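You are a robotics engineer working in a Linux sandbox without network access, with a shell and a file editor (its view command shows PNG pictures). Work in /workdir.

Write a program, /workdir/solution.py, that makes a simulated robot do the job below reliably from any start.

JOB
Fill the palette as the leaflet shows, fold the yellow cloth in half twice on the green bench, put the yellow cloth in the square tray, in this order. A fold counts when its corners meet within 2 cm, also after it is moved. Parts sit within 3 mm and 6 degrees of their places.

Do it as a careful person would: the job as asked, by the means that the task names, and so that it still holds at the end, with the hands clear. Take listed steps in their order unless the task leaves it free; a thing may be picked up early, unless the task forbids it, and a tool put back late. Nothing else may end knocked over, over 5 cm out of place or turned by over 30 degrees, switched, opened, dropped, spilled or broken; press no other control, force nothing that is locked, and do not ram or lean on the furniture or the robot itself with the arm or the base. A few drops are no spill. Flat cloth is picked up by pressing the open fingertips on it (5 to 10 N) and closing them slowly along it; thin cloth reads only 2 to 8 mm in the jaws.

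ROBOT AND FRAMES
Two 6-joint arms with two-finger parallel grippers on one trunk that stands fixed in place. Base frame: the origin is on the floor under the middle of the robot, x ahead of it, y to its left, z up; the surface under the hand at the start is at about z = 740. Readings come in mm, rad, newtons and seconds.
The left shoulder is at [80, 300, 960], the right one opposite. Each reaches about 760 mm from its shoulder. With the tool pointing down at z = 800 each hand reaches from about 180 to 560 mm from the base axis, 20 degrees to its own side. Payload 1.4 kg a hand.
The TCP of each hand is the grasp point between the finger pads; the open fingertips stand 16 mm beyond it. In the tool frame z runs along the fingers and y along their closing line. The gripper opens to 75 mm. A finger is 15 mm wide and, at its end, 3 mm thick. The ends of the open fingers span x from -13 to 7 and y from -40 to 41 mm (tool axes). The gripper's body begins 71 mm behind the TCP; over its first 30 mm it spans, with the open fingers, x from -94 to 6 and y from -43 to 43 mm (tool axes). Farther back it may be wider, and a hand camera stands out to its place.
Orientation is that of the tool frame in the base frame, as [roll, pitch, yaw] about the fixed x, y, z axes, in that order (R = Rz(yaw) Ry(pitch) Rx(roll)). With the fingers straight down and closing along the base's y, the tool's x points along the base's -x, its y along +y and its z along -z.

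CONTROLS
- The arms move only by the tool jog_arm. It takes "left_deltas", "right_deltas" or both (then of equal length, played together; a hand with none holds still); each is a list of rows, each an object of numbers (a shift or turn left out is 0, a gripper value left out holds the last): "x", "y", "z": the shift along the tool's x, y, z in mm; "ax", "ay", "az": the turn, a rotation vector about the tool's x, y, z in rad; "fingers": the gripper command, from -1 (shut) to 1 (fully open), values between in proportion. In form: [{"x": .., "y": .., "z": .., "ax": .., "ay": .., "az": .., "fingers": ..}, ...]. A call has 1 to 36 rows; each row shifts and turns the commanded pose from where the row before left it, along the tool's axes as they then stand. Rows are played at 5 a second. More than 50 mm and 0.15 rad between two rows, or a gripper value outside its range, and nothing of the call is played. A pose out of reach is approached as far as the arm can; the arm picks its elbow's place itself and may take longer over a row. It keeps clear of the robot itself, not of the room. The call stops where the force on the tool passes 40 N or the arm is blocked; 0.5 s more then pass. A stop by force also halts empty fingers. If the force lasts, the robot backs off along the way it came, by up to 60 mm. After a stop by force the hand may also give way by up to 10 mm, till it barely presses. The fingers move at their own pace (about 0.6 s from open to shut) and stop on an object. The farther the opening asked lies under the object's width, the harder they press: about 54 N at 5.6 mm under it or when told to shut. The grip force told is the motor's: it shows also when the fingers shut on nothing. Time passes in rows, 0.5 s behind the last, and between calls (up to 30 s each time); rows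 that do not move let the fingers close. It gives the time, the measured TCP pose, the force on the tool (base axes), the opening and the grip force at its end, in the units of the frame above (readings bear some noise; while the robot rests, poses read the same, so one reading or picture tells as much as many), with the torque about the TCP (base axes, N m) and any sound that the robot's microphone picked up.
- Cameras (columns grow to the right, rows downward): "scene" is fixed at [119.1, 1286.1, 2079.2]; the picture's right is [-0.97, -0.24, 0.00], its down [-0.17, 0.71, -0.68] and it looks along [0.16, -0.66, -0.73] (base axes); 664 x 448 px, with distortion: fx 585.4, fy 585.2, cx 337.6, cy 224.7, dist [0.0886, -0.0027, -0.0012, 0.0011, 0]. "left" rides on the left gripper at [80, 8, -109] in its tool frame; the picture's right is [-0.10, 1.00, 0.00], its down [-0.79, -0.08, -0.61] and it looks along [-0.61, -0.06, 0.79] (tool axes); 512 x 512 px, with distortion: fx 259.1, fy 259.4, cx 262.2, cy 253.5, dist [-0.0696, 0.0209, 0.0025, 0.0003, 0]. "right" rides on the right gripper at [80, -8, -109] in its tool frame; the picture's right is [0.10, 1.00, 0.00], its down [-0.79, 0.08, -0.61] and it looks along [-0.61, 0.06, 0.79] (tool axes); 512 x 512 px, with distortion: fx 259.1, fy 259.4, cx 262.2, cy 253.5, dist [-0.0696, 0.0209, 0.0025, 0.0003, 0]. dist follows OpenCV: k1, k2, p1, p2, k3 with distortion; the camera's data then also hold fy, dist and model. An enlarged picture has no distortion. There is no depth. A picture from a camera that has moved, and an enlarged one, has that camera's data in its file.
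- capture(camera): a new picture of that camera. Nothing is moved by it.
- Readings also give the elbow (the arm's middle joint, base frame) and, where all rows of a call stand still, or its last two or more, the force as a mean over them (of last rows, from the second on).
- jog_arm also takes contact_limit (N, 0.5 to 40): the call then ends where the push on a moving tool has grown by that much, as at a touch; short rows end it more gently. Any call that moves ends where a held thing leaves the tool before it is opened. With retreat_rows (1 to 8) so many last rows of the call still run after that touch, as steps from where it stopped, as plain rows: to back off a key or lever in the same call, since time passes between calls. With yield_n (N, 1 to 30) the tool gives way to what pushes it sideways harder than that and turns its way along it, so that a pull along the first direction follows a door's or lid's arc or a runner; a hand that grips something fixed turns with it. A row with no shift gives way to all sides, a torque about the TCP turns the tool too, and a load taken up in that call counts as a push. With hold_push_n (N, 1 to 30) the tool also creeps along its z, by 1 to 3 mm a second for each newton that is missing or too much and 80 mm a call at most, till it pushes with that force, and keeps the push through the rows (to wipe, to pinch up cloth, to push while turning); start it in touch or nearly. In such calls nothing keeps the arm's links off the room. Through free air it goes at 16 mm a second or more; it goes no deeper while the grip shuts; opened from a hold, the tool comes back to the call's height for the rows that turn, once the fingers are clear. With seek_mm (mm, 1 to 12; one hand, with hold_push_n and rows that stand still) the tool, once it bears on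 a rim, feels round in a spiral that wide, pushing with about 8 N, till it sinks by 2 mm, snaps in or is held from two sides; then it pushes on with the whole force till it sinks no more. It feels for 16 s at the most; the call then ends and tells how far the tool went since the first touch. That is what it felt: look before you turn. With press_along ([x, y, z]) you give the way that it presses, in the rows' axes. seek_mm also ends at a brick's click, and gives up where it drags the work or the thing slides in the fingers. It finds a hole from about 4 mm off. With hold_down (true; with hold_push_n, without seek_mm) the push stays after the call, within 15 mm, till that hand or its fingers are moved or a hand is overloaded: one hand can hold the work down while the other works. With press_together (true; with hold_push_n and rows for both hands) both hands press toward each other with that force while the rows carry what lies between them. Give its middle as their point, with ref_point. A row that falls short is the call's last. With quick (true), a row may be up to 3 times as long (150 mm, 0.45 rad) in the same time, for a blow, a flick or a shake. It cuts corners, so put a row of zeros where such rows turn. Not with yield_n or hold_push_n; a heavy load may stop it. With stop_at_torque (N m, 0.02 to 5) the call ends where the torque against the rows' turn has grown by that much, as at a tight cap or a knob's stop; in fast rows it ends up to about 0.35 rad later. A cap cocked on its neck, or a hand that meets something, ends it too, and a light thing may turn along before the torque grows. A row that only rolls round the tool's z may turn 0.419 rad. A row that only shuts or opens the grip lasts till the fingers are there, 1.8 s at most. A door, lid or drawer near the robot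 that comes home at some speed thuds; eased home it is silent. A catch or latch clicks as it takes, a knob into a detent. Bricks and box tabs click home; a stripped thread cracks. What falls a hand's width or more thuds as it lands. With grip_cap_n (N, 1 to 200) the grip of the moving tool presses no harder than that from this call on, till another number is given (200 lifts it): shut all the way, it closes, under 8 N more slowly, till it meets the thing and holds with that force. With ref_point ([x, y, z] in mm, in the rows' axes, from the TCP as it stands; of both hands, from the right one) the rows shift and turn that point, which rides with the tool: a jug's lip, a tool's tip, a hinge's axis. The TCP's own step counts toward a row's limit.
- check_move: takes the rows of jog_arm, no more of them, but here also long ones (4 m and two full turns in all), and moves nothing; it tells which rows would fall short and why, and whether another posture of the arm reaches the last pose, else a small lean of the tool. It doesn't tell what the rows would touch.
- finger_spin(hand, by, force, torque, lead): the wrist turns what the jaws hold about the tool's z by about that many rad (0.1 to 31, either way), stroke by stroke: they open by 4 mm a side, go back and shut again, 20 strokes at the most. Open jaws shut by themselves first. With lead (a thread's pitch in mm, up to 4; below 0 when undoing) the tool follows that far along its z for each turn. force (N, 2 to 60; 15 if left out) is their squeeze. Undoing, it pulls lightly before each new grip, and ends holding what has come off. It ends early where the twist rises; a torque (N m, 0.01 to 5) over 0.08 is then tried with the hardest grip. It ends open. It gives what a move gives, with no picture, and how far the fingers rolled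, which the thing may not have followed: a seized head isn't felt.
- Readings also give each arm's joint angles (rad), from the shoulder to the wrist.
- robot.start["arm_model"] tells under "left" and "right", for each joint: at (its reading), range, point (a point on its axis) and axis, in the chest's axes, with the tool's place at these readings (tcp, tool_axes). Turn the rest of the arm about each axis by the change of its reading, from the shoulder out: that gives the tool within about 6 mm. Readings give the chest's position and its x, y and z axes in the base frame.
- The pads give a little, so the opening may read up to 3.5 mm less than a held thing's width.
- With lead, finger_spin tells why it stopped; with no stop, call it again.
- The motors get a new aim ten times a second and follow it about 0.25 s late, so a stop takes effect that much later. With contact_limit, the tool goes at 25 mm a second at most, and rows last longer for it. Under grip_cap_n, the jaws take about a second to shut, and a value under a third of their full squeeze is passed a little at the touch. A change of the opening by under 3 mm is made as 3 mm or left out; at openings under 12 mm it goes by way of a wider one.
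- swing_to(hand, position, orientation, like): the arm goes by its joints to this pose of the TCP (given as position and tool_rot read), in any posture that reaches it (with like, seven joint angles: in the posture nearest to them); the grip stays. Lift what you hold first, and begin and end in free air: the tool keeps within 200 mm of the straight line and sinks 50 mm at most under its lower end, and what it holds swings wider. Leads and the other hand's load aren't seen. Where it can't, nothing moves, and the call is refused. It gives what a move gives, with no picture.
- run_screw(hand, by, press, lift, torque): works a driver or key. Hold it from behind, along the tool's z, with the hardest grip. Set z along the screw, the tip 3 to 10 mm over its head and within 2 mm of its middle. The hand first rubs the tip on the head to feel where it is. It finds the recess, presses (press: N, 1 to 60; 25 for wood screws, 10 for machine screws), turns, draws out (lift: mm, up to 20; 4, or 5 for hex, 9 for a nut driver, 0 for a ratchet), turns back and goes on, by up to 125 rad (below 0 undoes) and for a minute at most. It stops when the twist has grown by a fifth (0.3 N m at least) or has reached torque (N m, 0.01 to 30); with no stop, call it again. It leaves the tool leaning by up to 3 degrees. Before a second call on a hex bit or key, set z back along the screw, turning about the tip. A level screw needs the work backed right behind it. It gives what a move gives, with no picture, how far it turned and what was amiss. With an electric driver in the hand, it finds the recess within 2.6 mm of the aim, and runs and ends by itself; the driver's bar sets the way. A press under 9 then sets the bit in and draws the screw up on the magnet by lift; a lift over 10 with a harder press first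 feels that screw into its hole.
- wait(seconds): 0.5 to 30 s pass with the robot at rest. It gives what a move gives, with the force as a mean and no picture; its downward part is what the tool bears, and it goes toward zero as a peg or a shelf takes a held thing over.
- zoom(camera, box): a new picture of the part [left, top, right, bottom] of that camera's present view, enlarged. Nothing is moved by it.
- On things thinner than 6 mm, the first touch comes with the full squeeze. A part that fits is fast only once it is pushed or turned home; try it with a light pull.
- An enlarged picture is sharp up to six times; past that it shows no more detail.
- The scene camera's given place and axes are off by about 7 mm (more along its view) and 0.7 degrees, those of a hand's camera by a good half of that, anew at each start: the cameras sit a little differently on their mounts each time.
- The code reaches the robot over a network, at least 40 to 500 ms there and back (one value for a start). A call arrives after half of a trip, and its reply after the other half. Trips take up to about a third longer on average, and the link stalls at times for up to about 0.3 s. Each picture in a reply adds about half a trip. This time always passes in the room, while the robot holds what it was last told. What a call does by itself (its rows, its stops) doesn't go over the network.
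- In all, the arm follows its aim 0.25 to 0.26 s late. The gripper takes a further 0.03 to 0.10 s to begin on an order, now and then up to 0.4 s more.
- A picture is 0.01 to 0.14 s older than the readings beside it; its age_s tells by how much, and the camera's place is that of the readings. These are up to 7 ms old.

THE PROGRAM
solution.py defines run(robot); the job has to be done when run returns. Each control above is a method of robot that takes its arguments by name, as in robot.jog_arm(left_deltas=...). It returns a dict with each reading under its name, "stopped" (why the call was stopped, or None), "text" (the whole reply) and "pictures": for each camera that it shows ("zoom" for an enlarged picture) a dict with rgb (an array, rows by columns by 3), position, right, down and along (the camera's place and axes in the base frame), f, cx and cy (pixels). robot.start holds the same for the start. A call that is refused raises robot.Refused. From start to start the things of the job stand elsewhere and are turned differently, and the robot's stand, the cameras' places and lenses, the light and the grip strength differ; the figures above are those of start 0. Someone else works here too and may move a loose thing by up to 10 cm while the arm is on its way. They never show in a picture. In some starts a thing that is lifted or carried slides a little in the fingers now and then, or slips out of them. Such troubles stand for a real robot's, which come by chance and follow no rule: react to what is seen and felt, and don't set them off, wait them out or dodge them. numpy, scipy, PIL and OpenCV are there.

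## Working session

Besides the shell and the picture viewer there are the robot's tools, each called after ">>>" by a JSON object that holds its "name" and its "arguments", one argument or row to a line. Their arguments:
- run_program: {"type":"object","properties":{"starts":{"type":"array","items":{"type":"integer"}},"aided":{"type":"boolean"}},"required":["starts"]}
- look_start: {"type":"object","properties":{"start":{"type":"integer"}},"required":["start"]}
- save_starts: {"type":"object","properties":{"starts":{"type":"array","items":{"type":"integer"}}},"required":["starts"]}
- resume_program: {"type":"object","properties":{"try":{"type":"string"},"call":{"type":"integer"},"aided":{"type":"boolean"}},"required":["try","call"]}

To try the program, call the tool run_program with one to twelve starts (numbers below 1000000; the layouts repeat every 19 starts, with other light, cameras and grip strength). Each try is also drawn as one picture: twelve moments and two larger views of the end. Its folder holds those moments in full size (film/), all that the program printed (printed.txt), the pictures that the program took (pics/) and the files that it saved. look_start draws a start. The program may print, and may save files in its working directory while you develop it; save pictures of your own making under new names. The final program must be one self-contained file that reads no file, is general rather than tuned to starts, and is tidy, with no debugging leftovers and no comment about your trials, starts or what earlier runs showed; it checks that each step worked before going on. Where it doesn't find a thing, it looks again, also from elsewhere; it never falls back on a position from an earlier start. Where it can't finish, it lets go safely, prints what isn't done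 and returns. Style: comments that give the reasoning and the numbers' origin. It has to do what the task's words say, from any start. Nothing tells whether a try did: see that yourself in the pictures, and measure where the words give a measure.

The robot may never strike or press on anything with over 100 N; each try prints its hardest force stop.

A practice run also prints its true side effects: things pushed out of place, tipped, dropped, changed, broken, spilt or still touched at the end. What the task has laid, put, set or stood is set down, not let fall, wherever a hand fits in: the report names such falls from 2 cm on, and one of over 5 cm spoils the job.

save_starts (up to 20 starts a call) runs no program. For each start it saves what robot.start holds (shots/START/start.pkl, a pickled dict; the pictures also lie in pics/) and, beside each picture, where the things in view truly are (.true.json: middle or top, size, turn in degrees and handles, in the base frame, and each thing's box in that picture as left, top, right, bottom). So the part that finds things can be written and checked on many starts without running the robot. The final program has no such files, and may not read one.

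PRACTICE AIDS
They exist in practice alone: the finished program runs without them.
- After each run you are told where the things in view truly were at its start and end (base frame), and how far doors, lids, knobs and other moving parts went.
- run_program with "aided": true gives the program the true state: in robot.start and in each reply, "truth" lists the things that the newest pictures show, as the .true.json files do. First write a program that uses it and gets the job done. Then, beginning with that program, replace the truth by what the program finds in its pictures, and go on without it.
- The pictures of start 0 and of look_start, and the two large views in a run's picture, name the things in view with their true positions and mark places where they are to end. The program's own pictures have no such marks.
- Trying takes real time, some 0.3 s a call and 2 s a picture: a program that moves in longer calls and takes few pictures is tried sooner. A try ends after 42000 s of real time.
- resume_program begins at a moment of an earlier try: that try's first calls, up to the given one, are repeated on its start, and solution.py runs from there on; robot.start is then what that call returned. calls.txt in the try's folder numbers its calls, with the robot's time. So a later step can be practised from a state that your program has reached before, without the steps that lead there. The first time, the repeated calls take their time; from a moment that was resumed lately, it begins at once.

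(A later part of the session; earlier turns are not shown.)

```bash
cd /workdir; head -4 exp/e19.py | cut -c1-250; for r in 033 034; do for d in runs/${r}_start*; do echo "== $d"; grep -E "^fold|^rounds|^tray|^gather" $d/printed.txt | cut -c1-110 | tr '\n' '|'; echo; sed -n '/^FOLD1/,/^FOLD2/p' $d/notes.txt | grep -E "^FOLD|PLOUGH|over|tips" | sed -e 's/held.*//' -e 's/ d \[.*//' | cut -c1-170; done; done
```

```text
ORDER=[0,2,4,6,7,9,10,12,14,19,21,28]; N=ORDER.index(START) if START in ORDER else 0
FOLLOW=[1.0,1.0,0.4][N%3]; DEV_ALONG=[30,42][N//2%2]; DEV_RISE=[12,32][N%2]
def DEV_HEM(corners):
    C=own(); H=C[np.argsort(C[:,2])[:2]]
== runs/033_start0
rounds 1 fold1 [ 8. 19.] True call 158 1389|
FOLD1 [[290, 174, 751], [267, -129, 745], [260, -132, 742], [306, 176, 741]]
  PLOUGH 40 slid [3.8 7.7 5.8] w 3.1 lean 0.1 -0.07 [[-11, -13, -2], [5, 9, 13], [15, 12, 14], [-5, -11, 0]] 
  PLOUGH 38 slid [-3.1 17.9  0.6] w 2.8 lean 0.3 -0.07 [[6, -1, -1], [0, 0, 0], [0, 0, 0], [5, -3, 0]] 
  PLOUGH 44 slid [-4.1 18.9  1. ] w 2.4 lean 0.3 -0.07 [[1, -1, 0], [0, 0, 0], [0, 0, 0], [0, 0, 0]] 
  PLOUGH 50 slid [-3.7 23.7  0.9] w 2.8 lean 0.3 -0.07 [[1, 0, 0], [0, 0, 0], [0, 0, 0], [1, 0, 0]] 
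== runs/033_start10
rounds 1 fold1 [18. 21.] True call 188 1504|fold2 1.0 42 12 [ 5. 16. 43. 44. 51. 52.] call 268 3100|tray [ 2. 18. 23. 24. 36. 37.] call 308|
FOLD1 [[308, 172, 748], [288, -138, 749], [269, -140, 741], [299, 162, 760]]
  PLOUGH 40 slid [5.5 7.5 5.2] w 2.8 lean 0.2 -0.08 [[-5, -13, 0], [34, 9, 15], [27, 17, 19], [-6, -11, -1]] 
  PLOUGH 46 slid [5.2 5.6 5.3] w 3.6 lean 0.25 -0.08 [[-2, -6, 0], [5, -14, -2], [16, -8, -11], [-3, -5, 0]] 
  PLOUGH 38 slid [-2.  16.  -2.4] w 2.6 lean 0.3 -0.08 [[4, -1, 0], [0, 1, 0], [0, 0, 0], [4, -1, -1]] 
  PLOUGH 44 slid [-2.1 19.4 -2.3] w 2.2 lean 0.3 -0.08 [[6, -2, -1], [0, 0, 0], [0, 0, 0], [6, -2, 0]] 
  PLOUGH 50 slid [-2.6 20.3 -2.4] w 3.0 lean 0.3 -0.08 [[5, -2, 1], [-1, 0, 1], [-2, 3, -1], [4, -1, 0]] 
  over [[304, 156, 742], [317, 153, 788], [304, 134, 783], [299, 154, 741]]
   tips [array([345.5, 129.2, 761.5]), array([402.4, 126.8, 758.9])]
FOLD2 [[304, 155, 742], [301, 206, 743], [303, 196, 755], [299, 154, 741]]
== runs/033_start12

== runs/033_start14
rounds 1 fold1 [12. 17.] True call 155 1666|fold2 0.4 30 12 [11. 24. 25. 28. 30. 38.] call 197 2934|tray [14. 19. 22. 24. 28. 32.] call 249|
FOLD1 [[333, 207, 752], [294, -99, 746], [279, -104, 741], [325, 198, 753]]
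  PLOUGH 40 slid [1.7 2.3 5.8] w 3.4 lean 0.0 -0.06 [[-13, -15, -4], [1, 11, -3], [11, 9, 11], [-13, -11, -2]] 
  PLOUGH 38 slid [-0.3  6.1 -1.2] w 3.4 lean 0.3 -0.06 [[12, -7, 1], [0, 0, 0], [1, 1, 0], [12, -6, 0]] 
  over [[335, 190, 744], [332, 161, 758], [328, 166, 768], [329, 181, 741]]
   tips [array([353.7, 158.4, 759.9]), array([439.8, 153.4, 761.6])]
FOLD2 [[335, 189, 741], [336, 212, 761], [341, 189, 765], [329, 180, 741]]
== runs/033_start19
rounds 1 fold1 [13. 16.] True call 156 1656|fold2 1.0 30 32 [16. 22. 23. 23. 31. 33.] call 196 2607|tray [16. 18. 19. 27. 29. 39.] call 240|
FOLD1 [[291, 168, 751], [290, -140, 747], [275, -139, 741], [299, 170, 741]]
  PLOUGH 40 slid [2.8 0.5 6.5] w 8.7 lean 0.2 -0.01 [[-10, -10, -3], [-2, -6, 5], [10, -12, 0], [-6, -7, 0]] 
  PLOUGH 38 slid [-1.6 17.8 -0. ] w 4.2 lean 0.3 -0.01 [[6, 0, 0], [0, 0, 0], [0, 0, 0], [4, -1, 0]] 
  over [[279, 157, 745], [300, 132, 776], [297, 130, 775], [296, 162, 741]]
   tips [array([315.8, 130.9, 759.5]), array([400.7, 128.8, 759. ])]
FOLD2 [[279, 157, 741], [284, 169, 760], [281, 137, 752], [294, 163, 741]]
== runs/033_start2
rounds 1 fold1 [15. 20.] True call 165 1632|fold2 1.0 30 32 [ 6. 16. 18. 18. 18. 19.] call 219 3082|tray [ 4. 10. 13. 14. 15. 17.] call 263|
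FOLD1 [[316, 178, 752], [310, -127, 751], [292, -133, 744], [303, 173, 757]]
  PLOUGH 40 slid [5.1 6.5 7. ] w 4.8 lean 0.2 -0.04 [[-8, -9, 2], [4, 8, 11], [16, -1, -3], [-3, -8, 0]] 
  PLOUGH 38 slid [-0.6 13.4 -0.5] w 2.7 lean 0.3 -0.04 [[6, -4, 0], [0, 1, 0], [0, 0, -1], [6, -3, 0]] 
  PLOUGH 44 slid [-2.6 16.5 -0.5] w 3.4 lean 0.3 -0.04 [[6, -3, 1], [0, 0, 0], [0, 0, 0], [6, -3, 0]] 
  over [[319, 165, 744], [339, 147, 776], [328, 119, 774], [311, 167, 741]]
   tips [array([351.1, 128.5, 760. ]), array([436.6, 125.7, 760.8])]
FOLD2 [[316, 165, 743], [319, 183, 741], [316, 177, 756], [311, 167, 741]]
== runs/033_start21
rounds 1 fold1 [17. 21.] True call 160 1518|fold2 1.0 42 12 [ 7. 20. 26. 27. 37. 44.] call 202 2334|tray [ 2. 22. 22. 29. 29. 29.] call 246|
FOLD1 [[298, 176, 747], [288, -134, 748], [269, -139, 741], [289, 167, 759]]
  PLOUGH 40 slid [5.4 6.9 7.3] w 2.9 lean 0.2 -0.04 [[-4, -13, 1], [9, 5, 24], [37, 11, 24], [-7, -13, 0]] 
  PLOUGH 38 slid [ 0.5 16.  -0.6] w 3.1 lean 0.3 -0.04 [[8, -3, 0], [0, 0, 0], [0, 0, 0], [8, -2, 0]] 
  over [[296, 161, 746], [325, 163, 773], [317, 142, 779], [282, 154, 747]]
   tips [array([344.4, 133.3, 760.1]), array([411.9, 131.4, 757.1])]
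FOLD2 [[288, 158, 748], [314, 184, 746], [302, 165, 760], [282, 154, 746]]
== runs/033_start28
rounds 1 fold1 [13. 14.] True call 155 1558|
FOLD1 [[288, 172, 745], [278, -137, 747], [267, -144, 741], [275, 171, 742]]
  PLOUGH 40 slid [ 8.2 -3.1 12.6] w 2.4 lean 0.2 -0.02 [[-15, -25, 2], [17, -18, 13], [19, -11, 0], [-7, -19, -1]] 
  PLOUGH 46 slid [3.3 1.1 7.4] w 3.5 lean 0.15 -0.02 [[1, 0, 0], [12, 3, 18], [19, 6, 21], [1, 0, 0]] 
== runs/033_start4
rounds 4 fold1 [ 6. 33.] True call 246 3030|
FOLD1 [[316, 111, 769], [287, -184, 748], [282, -187, 747], [301, 120, 741]]
  PLOUGH 40 slid [14.4 -7.1  8.8] w 2.5 lean 0.45 -0.36 [[-8, -37, -2], [29, -25, 23], [38, -21, 18], [-3, -35, 0]] 
  PLOUGH 46 slid [13.4 -7.2  8.6] w 4.2 lean 0.55 -0.21 [[0, -2, 0], [13, -20, 0], [24, -20, 16], [1, -2, 0]] 
== runs/033_start6
rounds 1 fold1 [12. 51.] True call 143 1452|fold2 1.0 42 32 [11. 15. 15. 54. 55. 56.] call 192 2537|tray [ 3.  8. 10. 20. 22. 22.] call 234|
FOLD1 [[291, 171, 749], [276, -130, 746], [267, -137, 741], [341, 163, 741]]
  PLOUGH 40 slid [4.  7.4 6.5] w 4.0 lean 0.15 -0.07 [[-5, -11, -4], [5, -5, 3], [12, 14, 8], [-3, -9, 0]] 
  PLOUGH 38 slid [-2.  17.8 -2.6] w 2.6 lean 0.3 -0.07 [[8, -4, 3], [0, 0, 0], [0, 0, 0], [5, -5, 0]] 
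  PLOUGH 44 slid [-4.  17.9 -2.6] w 2.9 lean 0.3 -0.07 [[9, -1, 6], [0, 0, 0], [0, -1, 0], [1, -1, 0]] 
  over [[306, 168, 741], [305, 127, 778], [302, 129, 761], [346, 149, 741]]
   tips [array([340. , 129.1, 759.4]), array([418.8, 124. , 759.7])]
FOLD2 [[295, 167, 741], [299, 177, 742], [296, 171, 755], [346, 149, 741]]
== runs/033_start7

== runs/033_start9
rounds 1 fold1 [15. 17.] True call 158 1437|fold2 0.4 30 32 [29. 30. 34. 45. 47. 48.] call 212 2891|tray [16. 20. 30. 31. 41. 43.] call 255|
FOLD1 [[281, 175, 746], [283, -136, 744], [267, -139, 741], [295, 174, 741]]
  PLOUGH 40 slid [2.9 3.9 7.2] w 3.1 lean 0.15 -0.01 [[-15, -16, -3], [19, 7, 24], [17, 8, 22], [-3, -16, 0]] 
  PLOUGH 38 slid [-2.3  8.2  2.7] w 2.5 lean 0.3 -0.01 [[5, -5, -1], [0, 0, 0], [0, 0, 0], [6, -5, 0]] 
  PLOUGH 44 slid [-5.7  7.1  2.6] w 5.3 lean 0.3 -0.01 [[8, -5, -1], [0, 0, 0], [0, 0, 0], [9, -6, 0]] 
  over [[276, 147, 741], [317, 139, 773], [296, 135, 772], [306, 144, 741]]
   tips [array([312.9, 119.5, 760.5]), array([390.7, 118.1, 758.2])]
FOLD2 [[276, 147, 741], [316, 171, 741], [305, 139, 775], [306, 144, 741]]
== runs/034_start0
rounds 1 H 24 30 fold1 [ 3. 15.] [ 3. 30.] call 173 1540|fold2 1 32 24 24 [ 16.  38.  49. 111. 124. 136.] call 217 2056|
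FOLD1 [[266, 163, 746], [286, -129, 743], [286, -127, 741], [286, 184, 752]]
  PLOUGH 40 slid [5.3 2.4 6.3] w 2.4 lean 0.2 0.04 [[-10, -14, 0], [12, -16, -2], [8, -7, 0], [-4, -13, 0]] 
  PLOUGH 38 slid [-3.8 16.9  1.8] w 2.4 lean 0.3 0.04 [[3, 5, 0], [2, 0, 2], [3, 0, -3], [7, 2, 0]] 
  over [[259, 155, 746], [275, 101, 782], [299, 31, 774], [289, 173, 752]]
   tips [array([298.6, 118. , 764. ]), array([369.9, 108. , 764.7])]
FOLD2 [[255, 155, 744], [251, 141, 751], [293, 41, 775], [287, 174, 749]]
== runs/034_start10

== runs/034_start13
rounds 3 H 40 44 fold1 [18. 29.] [18. 28.] call 240 2182|fold2 1 45 32 24 [14. 14. 18. 26. 27. 38.] call 283 2802|gather [ 9. 18. 19. 24. 25. 39.]|tray [ 9. 28. 31. 34. 36. 43.] call 330|
FOLD1 [[253, 201, 742], [263, -101, 741], [280, -106, 744], [280, 207, 741]]
  PLOUGH 40 slid [2.1 6.8 2.4] w 3.3 lean 0.0 0.03 [[-4, -11, 0], [29, -5, 30], [20, 16, 18], [-5, -12, 0]] 
  PLOUGH 38 slid [-4.6 16.3 -0.2] w 3.3 lean 0.3 0.03 [[5, 1, 2], [0, 1, 0], [0, 0, 0], [6, -1, 0]] 
  over [[254, 192, 745], [282, 201, 772], [291, 178, 784], [281, 195, 741]]
   tips [array([303.9, 162.4, 772.7]), array([375.1, 152.2, 769.5])]
FOLD2 [[255, 195, 741], [246, 209, 748], [268, 194, 746], [281, 195, 741]]
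== runs/034_start14

== runs/034_start19
rounds 1 H 32 30 fold1 [ 5. 32.] [11. 31.] call 168 1673|fold2 1 45 32 36 [ 21.  23.  33. 152. 159. 159.] call 216 2151|
FOLD1 [[255, 162, 742], [272, -143, 741], [281, -137, 741], [283, 170, 753]]
  PLOUGH 40 slid [4.  1.8 7. ] w 2.2 lean 0.25 0.06 [[-4, -14, 2], [19, -11, 0], [10, -10, 0], [-2, -12, 0]] 
  PLOUGH 38 slid [-2.3 15.6  0.2] w 3.1 lean 0.3 0.06 [[5, 1, 3], [0, 0, 0], [0, 0, -2], [5, -1, 0]] 
  over [[250, 148, 745], [272, 107, 787], [349, 26, 753], [285, 156, 753]]
   tips [array([308.8, 114.7, 771.3]), array([387.4, 109.9, 772.9])]
FOLD2 [[248, 147, 741], [259, 155, 757], [346, 22, 753], [279, 158, 746]]
== runs/034_start2
rounds 1 H 32 30 fold1 [ 2. 22.] [ 2. 22.] call 171 1746|fold2 1 45 24 24 [22. 31. 40. 72. 79. 79.] call 214 2206|tray [13. 28. 33. 72. 74. 83.] call 244|
FOLD1 [[295, 176, 747], [277, -134, 742], [275, -133, 741], [275, 172, 756]]
  PLOUGH 40 slid [ 7.8 -1.1  8.2] w 2.5 lean 0.3 0.05 [[-7, -21, -2], [13, -20, 0], [9, -14, 0], [-6, -13, -4]] 
  PLOUGH 38 slid [-2.3 13.6  2.3] w 4.2 lean 0.3 0.05 [[7, -2, 0], [0, 0, 0], [0, 0, 0], [8, 0, 0]] 
  over [[288, 153, 746], [290, 121, 794], [285, 83, 760], [267, 157, 746]]
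   tips [array([323.6, 129.2, 763.8]), array([388.3, 123.7, 765.9])]
FOLD2 [[288, 153, 744], [290, 161, 774], [285, 83, 760], [267, 158, 742]]
== runs/034_start21
rounds 2 H 40 30 fold1 [11. 25.] [11. 22.] call 220 2062|fold2 1 32 24 24 [ 10.  21.  23.  98. 104. 108.] call 266 2512|
FOLD1 [[259, 168, 744], [280, -135, 741], [273, -126, 741], [277, 181, 744]]
  PLOUGH 40 slid [10.8  5.8  8.3] w 1.8 lean 0.25 0.06 [[-1, -4, 0], [16, 1, 15], [4, -8, 0], [-1, -4, 0]] 
  PLOUGH 38 slid [-2.7 13.3 -0.6] w 4.2 lean 0.3 0.06 [[4, 0, 0], [0, 0, 0], [0, 0, 2], [5, 0, 0]] 
  over [[262, 163, 745], [276, 160, 773], [286, 68, 746], [280, 176, 745]]
   tips [array([306.2, 139.1, 763.4]), array([376.9, 132.6, 761.8])]
FOLD2 [[261, 163, 741], [261, 169, 749], [286, 68, 746], [280, 176, 742]]
== runs/034_start28
rounds 1 H 24 44 fold1 [ 7. 16.] [ 5. 18.] call 164 1562|fold2 1 45 24 24 [14. 30. 37. 37. 40. 61.] call 204 2100|tray [20. 40. 40. 46. 59. 82.] call 236|
FOLD1 [[252, 165, 742], [273, -143, 742], [277, -140, 741], [269, 170, 741]]
  PLOUGH 40 slid [4.6 0.  8.6] w 8.6 lean 0.3 0.07 [[-17, -25, -4], [26, -9, 25], [10, -9, 0], [-3, -12, 0]] 
  PLOUGH 38 slid [-0.3 12.2  0.9] w 8.4 lean 0.3 0.07 [[0, -1, 1], [0, 0, 0], [0, 0, 0], [3, -1, 0]] 
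  over [[234, 134, 739], [257, 118, 777], [281, 38, 775], [267, 154, 741]]
   tips [array([287.9,  99.8, 765.3]), array([361.1,  98.2, 762.7])]
FOLD2 [[233, 133, 741], [242, 129, 751], [243, 99, 753], [267, 154, 741]]
== runs/034_start4
rounds 3 H 32 44 fold1 [18. 26.] [18. 28.] call 224 2127|fold2 1 32 24 36 [ 4. 13. 21. 21. 23. 25.] call 269 2640|gather [ 6. 12. 14. 16. 21. 22.]|
FOLD1 [[270, 113, 768], [261, -189, 741], [279, -192, 741], [274, 120, 741]]
  PLOUGH 40 slid [18.2 -2.3  8.8] w 2.5 lean 0.35 -0.75 [[-18, -25, -16], [27, -14, 0], [24, 0, 11], [-2, -24, 0]] 
  PLOUGH 38 slid [-0.5 14.  -3.4] w 4.2 lean 0.3 0.0 [[6, -1, -1], [1, 0, 2], [0, 0, 0], [7, -3, 0]] 
  over [[257, 92, 750], [286, 92, 763], [305, 73, 773], [278, 93, 741]]
   tips [array([313.2,  59.5, 764.9]), array([385.7,  49. , 764.4])]
FOLD2 [[255, 103, 751], [253, 102, 754], [275, 97, 752], [274, 104, 741]]
== runs/034_start6
rounds 1 H 40 30 fold1 [10. 29.] [10. 30.] call 153 1419|fold2 1 32 24 36 [ 13.  36.  38. 141. 142. 147.] call 199 2011|
FOLD1 [[250, 172, 741], [267, -132, 741], [276, -128, 741], [279, 181, 741]]
  PLOUGH 40 slid [2.4 1.5 6.6] w 2.2 lean 0.1 0.05 [[-8, -16, 0], [4, -2, 2], [6, -6, 0], [-3, -10, 0]] 
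  PLOUGH 38 slid [-1.9 18.  -2.3] w 2.6 lean 0.3 0.05 [[7, 0, 0], [-1, 0, 0], [-1, 0, 0], [7, -1, 0]] 
  over [[249, 156, 741], [254, 121, 771], [320, 33, 761], [283, 169, 741]]
   tips [array([286.9, 125.9, 763. ]), array([376.4, 116.7, 764.5])]
FOLD2 [[248, 155, 741], [249, 163, 751], [318, 33, 758], [283, 169, 741]]
== runs/034_start7
rounds 1 H 40 44 fold1 [12. 27.] [23. 26.] call 169 1676|fold2 1 45 24 36 [18. 27. 33. 48. 54. 65.] call 214 2169|tray [17. 26. 35. 57. 66. 71.] call 244|
FOLD1 [[314, 179, 743], [268, -105, 741], [279, -125, 741], [293, 173, 758]]
  PLOUGH 40 slid [4.2 3.1 6.1] w 2.5 lean 0.1 0.0 [[-2, -13, 0], [33, -26, 0], [28, -10, 0], [-4, -10, 1]] 
  PLOUGH 38 slid [-3.5 14.9  3.7] w 3.5 lean 0.3 0.0 [[5, -2, 0], [1, 0, 1], [3, -2, -6], [4, -2, 0]] 
  over [[316, 166, 743], [307, 169, 766], [313, 111, 751], [292, 159, 758]]
   tips [array([349.9, 131.8, 763.2]), array([405.4, 126.6, 764. ])]
FOLD2 [[312, 167, 743], [289, 175, 766], [309, 114, 755], [292, 159, 759]]
== runs/034_start9
rounds 1 H 24 44 fold1 [ 8. 17.] [ 4. 22.] call 162 1432|fold2 1 45 24 36 [ 11.  42.  50. 162. 170. 183.] call 207 1946|
FOLD1 [[274, 177, 749], [276, -119, 742], [277, -123, 741], [294, 186, 749]]
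  PLOUGH 40 slid [ 6.7 -0.9  7.6] w 2.8 lean 0.2 0.01 [[-17, -24, -5], [17, -23, -1], [7, -10, 2], [-1, -13, 5]] 
  PLOUGH 38 slid [-0.7 13.2  2.5] w 8.4 lean 0.3 0.01 [[1, 1, 1], [0, 0, 0], [2, -1, -3], [1, -1, 0]] 
  over [[256, 145, 747], [269, 101, 780], [320, -9, 771], [290, 168, 754]]
   tips [array([309.4,  96.4, 764.6]), array([382.6,  91.8, 762.4])]
FOLD2 [[256, 144, 748], [253, 134, 751], [321, -12, 768], [290, 168, 754]]
```

```bash
cd /workdir; grep -n "fold2" runs/034_start6/trace.txt | head -32 | cut -c1-230; sed -n '/^FOLD1/,/^FOLD2/p' runs/034_start6/notes.txt | cut -c1-260 | head; grep -h "  pinch" runs/034_start*/notes.txt | awk '{print}' | cut -c1-130 | sort | awk 'NR%3==0'
```

```text
120:154 fold2 211.7 [295.4, -82.3, 863.7] [446.3, -261.8, 870.5] 40.0 40.0 -0.5 0.9 [[250.0, 172.0, 741.0], [267.0, -132.0, 741.0], [276.0, -128.0, 741.0], [279.0, 181.0, 741.0]]
121:155 fold2 212.8 [297.9, -129.6, 801.6] [446.5, -261.8, 870.0] 40.0 40.0 -0.2 0.2 [[250.0, 172.0, 741.0], [267.0, -132.0, 741.0], [276.0, -128.0, 741.0], [279.0, 181.0, 741.0]]
122:156 fold2 214.0 [297.9, -129.6, 801.8] [446.5, -261.8, 870.0] 40.0 40.0 0.9 -1.1 [[250.0, 172.0, 741.0], [267.0, -132.0, 741.0], [276.0, -128.0, 741.0], [279.0, 181.0, 741.0]]
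123:158 fold2 215.5 [297.7, -126.8, 766.9] [446.5, -261.8, 870.0] 40.0 40.0 0.4 -0.2 [[250.0, 172.0, 741.0], [267.0, -132.0, 741.0], [276.0, -128.0, 741.0], [279.0, 181.0, 741.0]]
124:159 fold2 216.5 [298.6, -126.9, 763.2] [446.5, -261.8, 870.0] 40.0 40.0 -0.7 -0.3 [[250.0, 172.0, 741.0], [267.0, -132.0, 741.0], [276.0, -127.0, 741.0], [279.0, 181.0, 741.0]]
125:160 fold2 217.4 [299.9, -127.0, 766.3] [446.6, -261.8, 870.0] 40.0 40.0 -0.6 -0.2 [[250.0, 172.0, 741.0], [267.0, -132.0, 741.0], [276.0, -128.0, 741.0], [279.0, 181.0, 741.0]]
126:161 fold2 218.3 [298.7, -125.9, 765.6] [446.6, -261.8, 870.0] 40.0 40.0 0.2 0.8 [[250.0, 172.0, 741.0], [267.0, -132.0, 741.0], [276.0, -128.0, 741.0], [279.0, 181.0, 741.0]]
127:162 fold2 219.7 [299.1, -125.6, 762.3] [446.6, -261.8, 870.0] 39.8 40.0 3.6 -0.6 [[250.0, 172.0, 741.0], [267.0, -132.0, 741.0], [276.0, -128.0, 741.0], [279.0, 181.0, 741.0]]
128:163 fold2 221.9 [299.0, -125.8, 761.3] [446.6, -261.8, 870.0] 39.8 40.0 7.2 0.1 [[250.0, 172.0, 741.0], [267.0, -132.0, 741.0], [276.0, -128.0, 741.0], [279.0, 181.0, 741.0]]
129:164 fold2 225.2 [301.4, -125.4, 761.3] [446.7, -261.8, 870.0] 2.2 40.0 9.4 0.4 [[242.0, 156.0, 741.0], [271.0, -134.0, 743.0], [282.0, -134.0, 741.0], [276.0, 171.0, 741.0]]
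130:165 fold2 229.8 [305.5, -97.5, 764.8] [446.7, -261.8, 869.9] 2.2 40.0 3.2 0.1 [[242.0, 156.0, 741.0], [276.0, -114.0, 764.0], [279.0, -127.0, 741.0], [276.0, 170.0, 741.0]]
131:166 fold2 231.3 [305.5, -97.3, 764.7] [418.3, -116.9, 806.5] 2.2 37.0 2.6 1.6 [[242.0, 156.0, 741.0], [276.0, -113.0, 764.0], [279.0, -127.0, 741.0], [276.0, 170.0, 741.0]]
132:167 fold2 232.5 [305.5, -97.3, 764.6] [418.7, -117.3, 806.8] 2.2 37.0 2.2 0.0 [[242.0, 156.0, 741.0], [276.0, -113.0, 764.0], [279.0, -127.0, 741.0], [276.0, 170.0, 741.0]]
133:168 fold2 233.8 [305.5, -97.3, 764.6] [418.7, -117.3, 806.8] 2.2 37.0 2.9 0.9 [[242.0, 156.0, 741.0], [276.0, -113.0, 764.0], [279.0, -127.0, 741.0], [276.0, 170.0, 741.0]]
134:170 fold2 235.4 [305.5, -97.3, 764.6] [398.1, -119.7, 768.4] 2.2 37.0 3.0 -1.5 [[242.0, 156.0, 741.0], [276.0, -113.0, 763.0], [279.0, -127.0, 741.0], [276.0, 170.0, 741.0]]
135:171 fold2 236.4 [305.5, -97.3, 764.6] [398.9, -119.7, 769.0] 2.2 37.0 2.3 -1.2 [[242.0, 156.0, 741.0], [276.0, -113.0, 763.0], [279.0, -127.0, 741.0], [276.0, 170.0, 741.0]]
136:172 fold2 237.5 [305.5, -97.3, 764.6] [401.4, -118.6, 762.2] 2.2 37.0 2.9 0.1 [[242.0, 156.0, 741.0], [276.0, -113.0, 763.0], [279.0, -127.0, 741.0], [276.0, 170.0, 741.0]]
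137:173 fold2 239.7 [305.6, -97.2, 764.6] [401.7, -117.6, 758.5] 2.2 37.0 1.6 5.8 [[242.0, 156.0, 741.0], [275.0, -113.0, 763.0], [279.0, -127.0, 741.0], [276.0, 170.0, 741.0]]
138:174 fold2 242.8 [305.6, -97.2, 764.5] [399.1, -103.3, 758.7] 2.2 2.6 2.7 9.4 [[249.0, 156.0, 741.0], [275.0, -113.0, 763.0], [278.0, -127.0, 741.0], [283.0, 169.0, 741.0]]
139:175 fold2 244.3 [305.5, -97.2, 764.5] [395.4, -91.5, 763.4] 2.2 2.6 1.7 0.9 [[249.0, 156.0, 741.0], [275.0, -113.0, 764.0], [279.0, -128.0, 741.0], [283.0, 169.0, 741.0]]
140:176 fold2 245.7 [301.0, -73.9, 796.9] [394.9, -74.1, 821.0] 2.2 2.6 0.3 -0.2 [[249.0, 156.0, 741.0], [267.0, -87.0, 792.0], [307.0, -133.0, 741.0], [283.0, 169.0, 741.0]]
141:177 fold2 246.9 [300.7, -72.6, 796.2] [394.8, -74.3, 820.8] 2.2 2.6 0.2 -0.1 [[249.0, 156.0, 741.0], [268.0, -86.0, 791.0], [307.0, -133.0, 741.0], [283.0, 169.0, 741.0]]
142:178 fold2 248.1 [300.7, -72.6, 796.2] [394.8, -74.3, 820.8] 2.2 2.6 -0.5 -0.8 [[249.0, 156.0, 741.0], [268.0, -86.0, 791.0], [307.0, -133.0, 741.0], [283.0, 169.0, 741.0]]
143:179 fold2 249.3 [300.7, -72.5, 796.2] [394.7, -74.3, 820.8] 2.2 2.6 -0.7 0.4 [[249.0, 156.0, 741.0], [268.0, -86.0, 791.0], [307.0, -133.0, 741.0], [283.0, 169.0, 741.0]]
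144:181 fold2 252.9 [292.2, 100.3, 808.7] [381.7, 85.3, 829.4] 2.2 2.6 1.2 0.6 [[249.0, 155.0, 741.0], [258.0, 85.0, 809.0], [340.0, -1.0, 759.0], [283.0, 169.0, 741.0]]
145:182 fold2 254.2 [292.2, 100.2, 808.5] [381.8, 85.1, 829.3] 2.2 2.6 -0.2 0.1 [[249.0, 155.0, 741.0], [259.0, 85.0, 809.0], [340.0, -1.0, 759.0], [283.0, 169.0, 741.0]]
146:184 fold2 256.3 [287.4, 137.1, 770.9] [375.9, 117.4, 793.3] 2.2 2.6 0.3 0.1 [[249.0, 156.0, 741.0], [254.0, 121.0, 771.0], [320.0, 33.0, 762.0], [283.0, 169.0, 741.0]]
147:185 fold2 257.2 [286.4, 135.9, 771.0] [375.8, 117.4, 793.4] 2.2 2.6 -0.1 0.7 [[249.0, 156.0, 741.0], [254.0, 121.0, 771.0], [320.0, 33.0, 761.0], [283.0, 169.0, 741.0]]
148:186 fold2 258.6 [286.4, 136.0, 770.9] [375.8, 117.4, 793.4] 2.2 2.6 0.4 -0.2 [[249.0, 156.0, 741.0], [254.0, 121.0, 771.0], [320.0, 33.0, 761.0], [283.0, 169.0, 741.0]]
149:188 fold2 265.1 [286.1, 136.0, 770.9] [380.1, 120.7, 794.2] 2.2 24.5 -0.3 -0.3 [[249.0, 156.0, 741.0], [254.0, 121.0, 772.0], [318.0, 32.0, 757.0], [283.0, 169.0, 741.0]]
150:189 fold2 266.7 [286.1, 136.0, 770.9] [377.7, 107.0, 834.6] 2.2 24.5 -1.7 -0.3 [[249.0, 156.0, 741.0], [254.0, 121.0, 772.0], [318.0, 32.0, 757.0], [283.0, 169.0, 741.0]]
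151:190 fold2 268.3 [283.9, 135.8, 771.6] [378.1, 106.5, 834.2] 36.3 24.5 0.0 0.9 [[248.0, 156.0, 741.0], [249.0, 153.0, 771.0], [318.0, 33.0, 758.0], [283.0, 169.0, 741.0]]
FOLD1 [[250, 172, 741], [267, -132, 741], [276, -128, 741], [279, 181, 741]] d [ 10  30 301 304 309 313] 0.52 757.0
  rim left corner [ 268.2 -132.1  740. ] [1.1 8.9 0. ] rim [ 300.4 -136.1  740. ] log 34
  PLOUGH 40 slid [2.4 1.5 6.6] w 2.2 lean 0.1 0.05 [[-8, -16, 0], [4, -2, 2], [6, -6, 0], [-3, -10, 0]] held [[51, 277, 43], [32, -12, 15], [22, -12, 18], [16, 290, 48]]
  lifted [[242, 156, 741], [276, -114, 764], [279, -127, 741], [276, 170, 741]] d [ 27  37 273 285 285 297] 0.52 766.0
  rim right corner [ 416.6 -136.5  740. ] [-18.6  -3.2   0. ] rim [ 394.6 -136.7  740. ] log 35
  PLOUGH 38 slid [-1.9 18.  -2.3] w 2.6 lean 0.3 0.05 [[7, 0, 0], [-1, 0, 0], [-1, 0, 0], [7, -1, 0]] held [[115, 261, 101], [120, 0, 29], [111, -17, 46], [82, 273, 92]]
  lifted [[249, 156, 741], [275, -113, 764], [279, -128, 741], [283, 169, 741]] d [ 28  36 271 283 286 297] 0.49 771.0
   pred [251.7 154.3 740. ]
  up [[249, 156, 741], [267, -87, 792], [307, -133, 741], [283, 169, 741]] d [ 36  79 249 262 295 303] 0.46 822.0
  close [[249, 155, 741], [259, 85, 809], [340, -1, 759], [283, 169, 741]] d [ 37  98 111 128 180 181] 0.29 825.0
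  pinch left slid [ 1.7 -1.9  2. ] w 2.3 2.3 lean 0.14 yaw -26 held [19.6  4.3 15.6]
  pinch left slid [ 2.2 -1.2  0.2] w 2.2 2.0 lean 0.21 yaw -62 held [15.4 -1.5 -0.1]
  pinch left slid [ 6.2 -1.9  4.3] w 1.9 1.9 lean 0.35 yaw -74 held [14.7  9.6  7.3]
  pinch left slid [ 7.3 -4.7  4.2] w 2.8 2.4 lean 0.28 yaw -39 held [15.5 13.  10.1]
  pinch left slid [ 9.1 -0.5  4. ] w 2.2 2.2 lean 0.0 yaw -86 held [21.4 -0.3 11.2]
  pinch left slid [-1.5 -0.9  3.6] w 2.3 2.3 lean 0.0 yaw -76 held [ 6.9  2.1 19.4]
  pinch left slid [10.2  0.1  3.2] w 2.3 2.3 lean 0.0 yaw -89 held [28.5 -0.4 15.6]
  pinch left slid [11.  -1.3  2.3] w 2.2 2.2 lean 0.0 yaw -90 held [19.1 -0.2  8.4]
  pinch left slid [11.5 -7.8  4.1] w 2.3 2.3 lean 0.68 yaw -86 held [ 46.9   6.3 -19.2]
  pinch left slid [13.3 -6.9  4.5] w 2.5 2.5 lean 0.28 yaw -89 held [23.3 -1.2  4.4]
  pinch left slid [6.1 2.4 2.4] w 1.9 1.9 lean 0.0 yaw -145 held [ 4.3 -1.2 15.5]
  pinch right slid [ 0.7  0.4 -0.6] w 2.4 2.2 lean 0.0 yaw 27 held [ -3.6 -11.9  14.7]
  pinch right slid [ 4.1  1.  -2.4] w 2.5 2.5 lean 0.0 yaw 93 held [25.4 11.4 14.4]
  pinch right slid [ 6.6  3.7 -2.4] w 2.8 2.8 lean 0.63 yaw 73 held [-15.9 -20.5  28.4]
  pinch right slid [ 8.6  1.  -0.1] w 2.4 2.4 lean 0.07 yaw 85 held [23.5  6.9 14. ]
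  pinch right slid [-0.8  0.2 -3.8] w 4.0 4.0 lean 0.14 yaw 94 held [20.   2.7  7.8]
  pinch right slid [10.   4.2 -0.2] w 2.4 2.4 lean 0.07 yaw 96 held [30.1  7.2 12.5]
  pinch right slid [15.1  9.8 -3.8] w 2.7 2.7 lean 0.42 yaw 75 held [-32.8  26.3  27.6]
  pinch right slid [2.  1.1 0. ] w 8.2 8.2 lean 0.42 yaw 70 held [ -1.3 -21.9  32.7]
  pinch right slid [4.8 5.6 1.7] w 2.2 2.2 lean 0.63 yaw 76 held [14.9 -1.7  8.3]
  pinch right slid [6.7 7.8 1.5] w 2.7 2.7 lean 0.35 yaw 34 held [14.7  3.9 16.4]
  pinch right slid [8.6 2.9 1.2] w 2.3 2.3 lean 0.21 yaw 91 held [20.4  0.6  9.1]
```

```bash
cd /workdir; cat src/30_calib.py; sed -n 1,80p src/20_view.py
```

```text
# ------------------------------------------------------------------ the palette, and the calibration on it

# The palette's frame lies in the middle of its top, with x toward the mixing dishes. Its
# measures were taken from enlarged pictures; a well has 0.8 mm of play on each side of a pan.
PALETTE_HALF, PALETTE_TOP = (100.0, 60.0), BENCH + 16
WELL_HALF, WELL_DEPTH = (13.8, 19.8), 8.0
WELLS = np.array([[x, y, 0.0] for y in (32, -32) for x in (-77, -43, -9, 25)])
PAN = np.array([26.0, 38.0, 18.0])
CORNERS = np.array([[-1, -1], [1, -1], [1, 1], [-1, 1]], float)
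PALETTE_CORNERS = np.column_stack([CORNERS * PALETTE_HALF, np.zeros(4)])


def box_points(size):
    """Corners of a box whose frame lies in the middle of its top."""
    return np.array([[*(corner * size[:2] / 2), z] for corner in CORNERS for z in (0, -size[2])])


def match_shape(image, grid, shape, reach, yaws):
    """Where a turned template fits a map best: its score and pose. shape(x, y) gives its weights."""
    span = np.arange(-np.ceil(reach / grid.cell), np.ceil(reach / grid.cell) + 1) * grid.cell
    X, Y = np.meshgrid(span, span)
    best = (-np.inf, None)
    for yaw in yaws:
        weights = shape(X * np.cos(yaw) + Y * np.sin(yaw), Y * np.cos(yaw) - X * np.sin(yaw)).astype(np.float32)
        score = cv2.filter2D(image.astype(np.float32), -1, weights, borderType=cv2.BORDER_CONSTANT)
        row, column = np.unravel_index(score.argmax(), score.shape)
        if score[row, column] > best[0]:
            best = (score[row, column], pose(at_height(grid.place([column, row]), 0), rot_z(yaw)))
    return best


def within(x, y, half, middle=(0, 0)):
    return (abs(x - middle[0]) < half[0]) & (abs(y - middle[1]) < half[1])


def fit_palette(view, guess, filled=(), hidden=None, rough=False):
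    """The palette's pose in the camera's frame from its edges, or None; `filled` wells hold a pan.

    A `rough` fit also finds the camera's tilt and height; otherwise these are trusted.
    """
    T = inverse(view.pose) @ guess
    scale = view.focal[0] / norm(T[:3, 3])  # pixels a mm
    # Blue tells the china best from both the green bench and the dark wells.
    image, usable = blur(view.colour[..., 2], 0.7), view.clear_of_hand()
    if hidden is not None:
        usable &= ~hidden
    for index in filled:
        usable &= ~view.silhouette(apply(T, box_points(PAN * [1, 1, 0.55]) + WELLS[index] + UP * 10), 2 * scale)
    outline, outward = rectangle_edges((0, 0), PALETTE_HALF, 0, 5)
    parts = [(outline, -outward)] + [rectangle_edges(well, WELL_HALF, 0, 3) for i, well in enumerate(WELLS) if i not in filled]
    points, normals = (np.vstack(part) for part in zip(*parts))
    last = max(2.5, 1.2 * scale)
    prior = [8, 8, 8, 3 * DEG, 3 * DEG, 8 * DEG] if rough else [4, 4, 1.5, 0.2 * DEG, 0.2 * DEG, 3 * DEG]
    T, found = fit_edges(view, image, T, points, normals, np.geomspace((10 if rough else 5) * scale + 1, last, 5), 12, usable, prior)
    pixels = view.pixels(apply(T, points))
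    open_points = view.inside(pixels) & (sample(usable, pixels) > 0.99)
    return T if found.sum() >= max(25, 0.75 * open_points.sum()) else None


def search_palette(view, filled=(), near=None):
    """The palette's pose in the camera's frame, or None; searched anywhere or `near` a pose."""
    def shape(x, y):
        body = within(x, y, PALETTE_HALF)
        wells = [within(x, y, WELL_HALF, well) for well in WELLS]
        china = body & ~np.any(wells, axis=0)
        dark = np.any([within(x, y, np.add(PALETTE_HALF, 10)) & ~body] + [w for i, w in enumerate(wells) if i not in filled], axis=0)
        return china / china.sum() - dark / dark.sum()

    if near is None:
        grid, yaws = Grid((100, -300), (800, 800), 3.0), np.arange(0, 360, 4) * DEG
    else:
        grid, yaws = Grid(near[:2, 3] - 250, near[:2, 3] + 250, 3.0), heading(near[:3, 0]) + np.arange(-42, 43, 3) * DEG
    # In blue the china is about twice as bright as the bench and the wells, whatever the light.
    blue, clear = blur(view.colour[..., 2], 0.8), view.clear_of_hand()
    contrast = np.log(np.clip(blue / np.median(blue[clear]), 0.7, 2.5)) * clear
    score, guess = match_shape(view.from_above(contrast, grid, PALETTE_TOP), grid, shape, 132, yaws)
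    return fit_palette(view, shifted(guess, UP * PALETTE_TOP), filled, rough=True) if score > 0.15 else None


def fingertips(views):
    """Rays (camera frame, at depth 1) to the open fingertips, with the side they are on.

    In the median of pictures from many poses the dark fingers stand before an even ground.
    """
    view, rays, fine = views[0], [], 4
    bright = np.median([each.colour.max(2) for each in views], axis=0).astype(np.float32)
    for side in (-1, 1):
        tip = apply(inverse(view.arm.given_mount), TIP + [0, side * (JAW / 2 + 1), 0])
        half = 22  # pixels; the camera may sit up to 10 mm off
        left, top = view.pixels(tip).round().astype(int) - half
        window = cv2.resize(bright[top:top + 3 * half, left:left + 2 * half], None, fx=fine, fy=fine, interpolation=cv2.INTER_CUBIC)
        dark, light = np.percentile(window[-half * fine:], 15), np.percentile(window[:half * fine], 30)
        labels, _ = ndimage.label(window < (dark + light) / 2)
        rows, columns = np.nonzero(labels == np.bincount(labels[-1], minlength=2)[1:].argmax() + 1)
        if light > 1.3 * dark and rows.size and rows.min() > 0:
            end = np.array([columns[rows <= rows.min() + fine].mean() + 0.5, rows.min()]) / fine - 0.5
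            rays.append((side, view.local_rays(end + [left, top])))
    return rays


TIP = np.array([5.5, 0, 16.0])  # the corner of a fingertip that ends its outline in the hand's camera


def hand_is_clear(arm, T, floor, margin=0.08, opening=JAW):
    """Whether the arm reaches T with all of the hand above `floor` and clear of the robot's chest plate."""
    hand = hand_points(opening)
    x, _, z = apply(T, hand).T
    # The plate reaches to x = 130. Below z = 850 the robot keeps its hands, as it reads them, beyond x = 159.
    if z.min() < floor or np.any((z < 1100) & (x < 140)) or arm.slack(T) < margin:
        return False
    return not np.any((z < 850) & (apply(arm.read_of(T), hand)[:, 0] < 162))


def camera_on(arm, R, target, distance, ray=(0.0, -0.42)):
    """The TCP pose, turned as R, whose camera has `target` at that distance along a ray (x, y at depth 1)."""
    return pose(target - R @ apply(arm.mount, unit([*ray, 1]) * distance), R)


def calibration_poses(arm, palette, count):
    """Poses that see all the palette and, together, tell most about the arm's errors."""
    rng = np.random.default_rng(0)
    errors, candidates = arm.errors, []
    toward_palette = heading(palette[:3, 3] - arm.base)
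    for _ in range(4000):
        R = hand_down(toward_palette + rng.uniform(-1.7, 1.7), rng.uniform(0, 0.9), rng.uniform(-np.pi, np.pi))
        T = camera_on(arm, R, palette[:3, 3], rng.uniform(220, 400), (rng.uniform(-0.5, 0.5), rng.uniform(-0.6, -0.35)))
        seen = apply(inverse(T @ arm.mount) @ palette, PALETTE_CORNERS)
        rays = seen[:, :2] / seen[:, 2:]
        steep = unit(apply(T, arm.mount[:3, 3]) - palette[:3, 3])[2] > 0.6
        if (steep and np.abs(rays).max() < 0.92 and rays[:, 1].max() < -0.16 and hand_is_clear(arm, T, BENCH + 100, 0.15)
                and apply(T, hand_points(JAW))[:, 0].max() < palette[0, 3] + 300):
            read = arm.forward(arm.motors_for(T))
            seen_as = inverse(arm.true_of(read) @ arm.mount) @ palette
            slopes = []
            for change in np.diag(ERROR_SPREAD) * 0.01:
                arm.set_errors(errors + change)
                slopes.append(sighting_miss(arm, read, palette, seen_as) / 0.01)
            arm.set_errors(errors)
            slopes += [sighting_miss(arm, read, moved_palette(palette, change), seen_as) / 0.01
                       for change in np.diag(PALETTE_SPREAD) * 0.01]
            candidates.append((T, np.array(slopes) @ np.array(slopes).T))
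            if len(candidates) == 120:
                break
    known, chosen = np.eye(len(ERROR_SPREAD) + len(PALETTE_SPREAD)), []
    for _ in range(min(count, len(candidates))):
        T, gain = candidates.pop(int(np.argmax([np.linalg.slogdet(known + gain)[1] for _, gain in candidates])))
        known += gain
        chosen.append(T)
    # Steep views come first: they are the ones that can be read while the camera's tilt is still unknown.
    return sorted(chosen, key=lambda T: unit(palette[:3, 3] - apply(T, arm.mount[:3, 3]))[2])


PALETTE_SPREAD = np.array([30.0, 30.0, 1.0, 10 * DEG])


def moved_palette(palette, change):
    return pose(palette[:3, 3] + change[:3], rot_z(change[3]) @ palette[:3, :3])


def sighting_miss(arm, read, palette, seen_as):
    """How badly the model explains a sighting, in units of the joints' play (0.7 mm, 0.25 degrees)."""
    expected = inverse(arm.true_of(read) @ arm.mount) @ palette
    return np.r_[(expected[:3, 3] - seen_as[:3, 3]) / 0.7, rot_vector(expected[:3, :3].T @ seen_as[:3, :3]) / (0.25 * DEG)]


def lying_flat(T, z):
    return pose(at_height(T[:3, 3], z), rot_z(heading(T[:3, 0])))


def adjust(arms, sightings, tips):
    """Fits the arms' errors and the palette's pose to all sightings (view, palette in its frame)."""
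    first = lying_flat(sightings[0][0].pose @ sightings[0][1], PALETTE_TOP)
    size = len(ERROR_SPREAD)

    def misses(x):
        palette = moved_palette(first, x[-4:] * PALETTE_SPREAD)
        parts = []
        for index, arm in enumerate(arms):
            arm.set_errors(USUAL_ERRORS + x[index * size:(index + 1) * size] * ERROR_SPREAD)
            for side, ray in tips.get(arm, []):
                tip = apply(inverse(arm.mount), TIP + [0, side * (JAW / 2 + 1), 0])
                parts.append((tip - ray * tip[2])[:2] / 0.25)
        parts += [sighting_miss(view.arm, view.read, palette, seen_as) for view, seen_as in sightings]
        # Large misses count less, so that one wrong sighting can't bend the fit.
        data = np.concatenate(parts)
        return np.r_[data / (1 + (data / 3) ** 2) ** 0.25, x]

    x = least_squares(misses, np.zeros(size * len(arms) + 4), method="lm", xtol=1e-4, ftol=1e-5).x
    misses(x)
    return moved_palette(first, x[-4:] * PALETTE_SPREAD)


def parked(arm):
    """A pose out to the arm's own side, where it is in no picture's and no move's way."""
    return pose([230, arm.side * 520, 1000], hand_down(arm.side * 0.6))


def first_sighting(rig):
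    """Looks down on the bench from one place after another, till the palette shows."""
    for place in ([310, 330, 1000], [380, 200, 990], [380, 460, 990], [240, 330, 1020], [330, 60, 960]):
        rig.move(rig.left, pose(place, hand_down(0)))
        view = rig.look(rig.left)
        seen_as = search_palette(view)
        if seen_as is not None:
            return view, seen_as
    raise GiveUp("the palette is nowhere to be seen")


def balance_white(arm, sightings):
    """Takes a camera's colour cast out, with the china between the rows of wells as the known white."""
    spine = np.array([[x, 0, 0] for x in range(-90, 40, 5)], float)
    colours = np.vstack([np.column_stack([sample(view.rgb[..., c], view.pixels(apply(seen_as, spine))) for c in range(3)])
                         for view, seen_as in sightings if view.arm is arm])
    colours = colours[colours.max(1) <= max(245, np.percentile(colours.max(1), 20))]
    arm.white_balance = np.median(colours[:, 1:2] / colours, axis=0).astype(np.float32)


def calibrate(rig):
    """Learns the true poses of both hands and their cameras from pictures of the palette; gives its pose."""
    for _ in range(3):
        rig.move(rig.right, parked(rig.right))
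        sightings, views, tips = [first_sighting(rig)], [], {}
        palette = adjust(rig.arms, sightings, tips)
        for arm in rig.arms:
            for T in calibration_poses(arm, palette, 7):
                rig.play({arm: [T]})
                views.append(rig.look(arm))
                seen_as = search_palette(views[-1], near=palette)
                if seen_as is not None:
                    sightings.append((views[-1], seen_as))
                    palette = adjust(rig.arms, sightings, tips)
            tips[arm] = fingertips([view for view in views if view.arm is arm])
            rig.move(arm, parked(arm))
        # The early pictures were read with the errors unknown; now they are read again.
        sightings = [(view, fit_palette(view, palette, rough=True)) for view in views]
        sightings = [(view, seen_as) for view, seen_as in sightings if seen_as is not None]
        if min(sum(view.arm is arm for view, _ in sightings) for arm in rig.arms) >= 5:
            palette = adjust(rig.arms, sightings, tips)
            # Misses of twice the joints' play mean that the palette was moved meanwhile.
            if np.std([sighting_miss(view.arm, view.read, palette, seen_as) for view, seen_as in sightings]) < 2:
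                for arm in rig.arms:
                    balance_white(arm, sightings)
                return palette
    raise GiveUp("the pictures of the palette don't agree")


# ------------------------------------------------------------------ pictures

# A finger as two convex parts (tool axes, y from its pad outward), and the outline of the hand's
# body as its camera sees it; both measured on pictures of one hand taken by the other.
FINGER = [np.array([[6, 0, 16], [6, 2.5, 16], [-4, 0, 16], [-4, 2.5, 16], [8, 0, -10], [8, 6.5, -10],
                    [-25, 0, -10], [-25, 6.5, -10]], float),
          np.array([[8, 0, -10], [8, 6.5, -10], [-25, 0, -10], [-25, 6.5, -10], [10, 0, -68], [10, 30, -68],
                    [-85, 0, -68], [-85, 30, -68]], float)]
BODY_OUTLINE = np.array([[x, y, z] for x in (6, -85) for y in (-58, 58) for z in (-72, -115)], float)


class View:
    """A picture of a hand's camera with its lens and its true pose."""

    def __init__(self, picture, arm):
        self.rgb = picture["rgb"]
        self.focal = np.array([picture["f"], picture.get("fy", picture["f"])], float)
        self.centre = np.array([picture["cx"], picture["cy"]], float)
        self.dist = np.array(picture.get("dist", np.zeros(5)), float)
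        self.arm, self.read, self.width = arm, arm.read, arm.width
        self.colour = self.rgb * arm.white_balance

    @property
    def pose(self):
        return self.arm.true_of(self.read) @ self.arm.mount

    def pixels(self, local):
        """Pixels of points that are given in the camera's frame."""
        depth = np.maximum(local[..., 2], 1.0)
        x, y = local[..., 0] / depth, local[..., 1] / depth
        k1, k2, p1, p2, k3 = self.dist
        r = np.minimum(x * x + y * y, 4.0)
        gain = 1 + r * (k1 + r * (k2 + r * k3))
        bent = [x * gain + 2 * p1 * x * y + p2 * (r + 2 * x * x), y * gain + p1 * (r + 2 * y * y) + 2 * p2 * x * y]
        return np.stack(bent, -1) * self.focal + self.centre

    def project(self, points):
        return self.pixels(apply(inverse(self.pose), points))

    def local_rays(self, pixels):
        K = np.array([[self.focal[0], 0, self.centre[0]], [0, self.focal[1], self.centre[1]], [0, 0, 1]])
        flat = cv2.undistortPointsIter(np.array(pixels, float).reshape(-1, 1, 2), K, self.dist, None, None,
                                       (cv2.TERM_CRITERIA_COUNT, 12, 0)).reshape(-1, 2)
        return np.column_stack([flat, np.ones(len(flat))]).reshape(np.shape(pixels)[:-1] + (3,))

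    def on_plane(self, pixels, z):
        T = self.pose
        rays = self.local_rays(pixels) @ T[:3, :3].T
        return T[:3, 3] + rays * (z - T[2, 3]) / np.minimum(rays[..., 2:], -0.05)

    def inside(self, pixels, margin=2):
        return np.all((pixels > margin) & (pixels < np.array(self.rgb.shape[1::-1]) - 1 - margin), axis=-1)

    def silhouette(self, local, margin):
        """Mask of the convex hull of points in the camera's frame, grown by `margin` pixels."""
        mask = np.zeros(self.rgb.shape[:2], np.uint8)
        hull = cv2.convexHull(np.clip(self.pixels(local), -5000, 5000).round().astype(np.int32))
        cv2.fillConvexPoly(mask, hull, 1)
        cv2.polylines(mask, [hull], True, 1, max(1, int(round(2 * margin))))
        return mask > 0

    def clear_of_hand(self, margin=1.5):
        """Mask of the pixels that the camera's own hand doesn't hide; the margin is in mm."""
        to_camera = inverse(self.arm.mount)
        parts = [BODY_OUTLINE] + [(part + [0, self.width / 2, 0]) * [1, side, 1] for part in FINGER for side in (-1, 1)]
        return ~np.any([self.silhouette(apply(to_camera, part), margin * self.focal[0] / 140) for part in parts], axis=0)

    def from_above(self, image, grid, z):
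        """An image of this view as it lies on a level plane; 0 where the view doesn't reach."""
        pixels = self.project(grid.points(z)).astype(np.float32)
        return cv2.remap(image.astype(np.float32), pixels[..., 0], pixels[..., 1], cv2.INTER_LINEAR)


class Grid:
    """A map of the bench: columns run along the base's x, rows along its y."""

    def __init__(self, low, high, cell):
        self.low, self.cell = np.array(low[:2], float), cell
```

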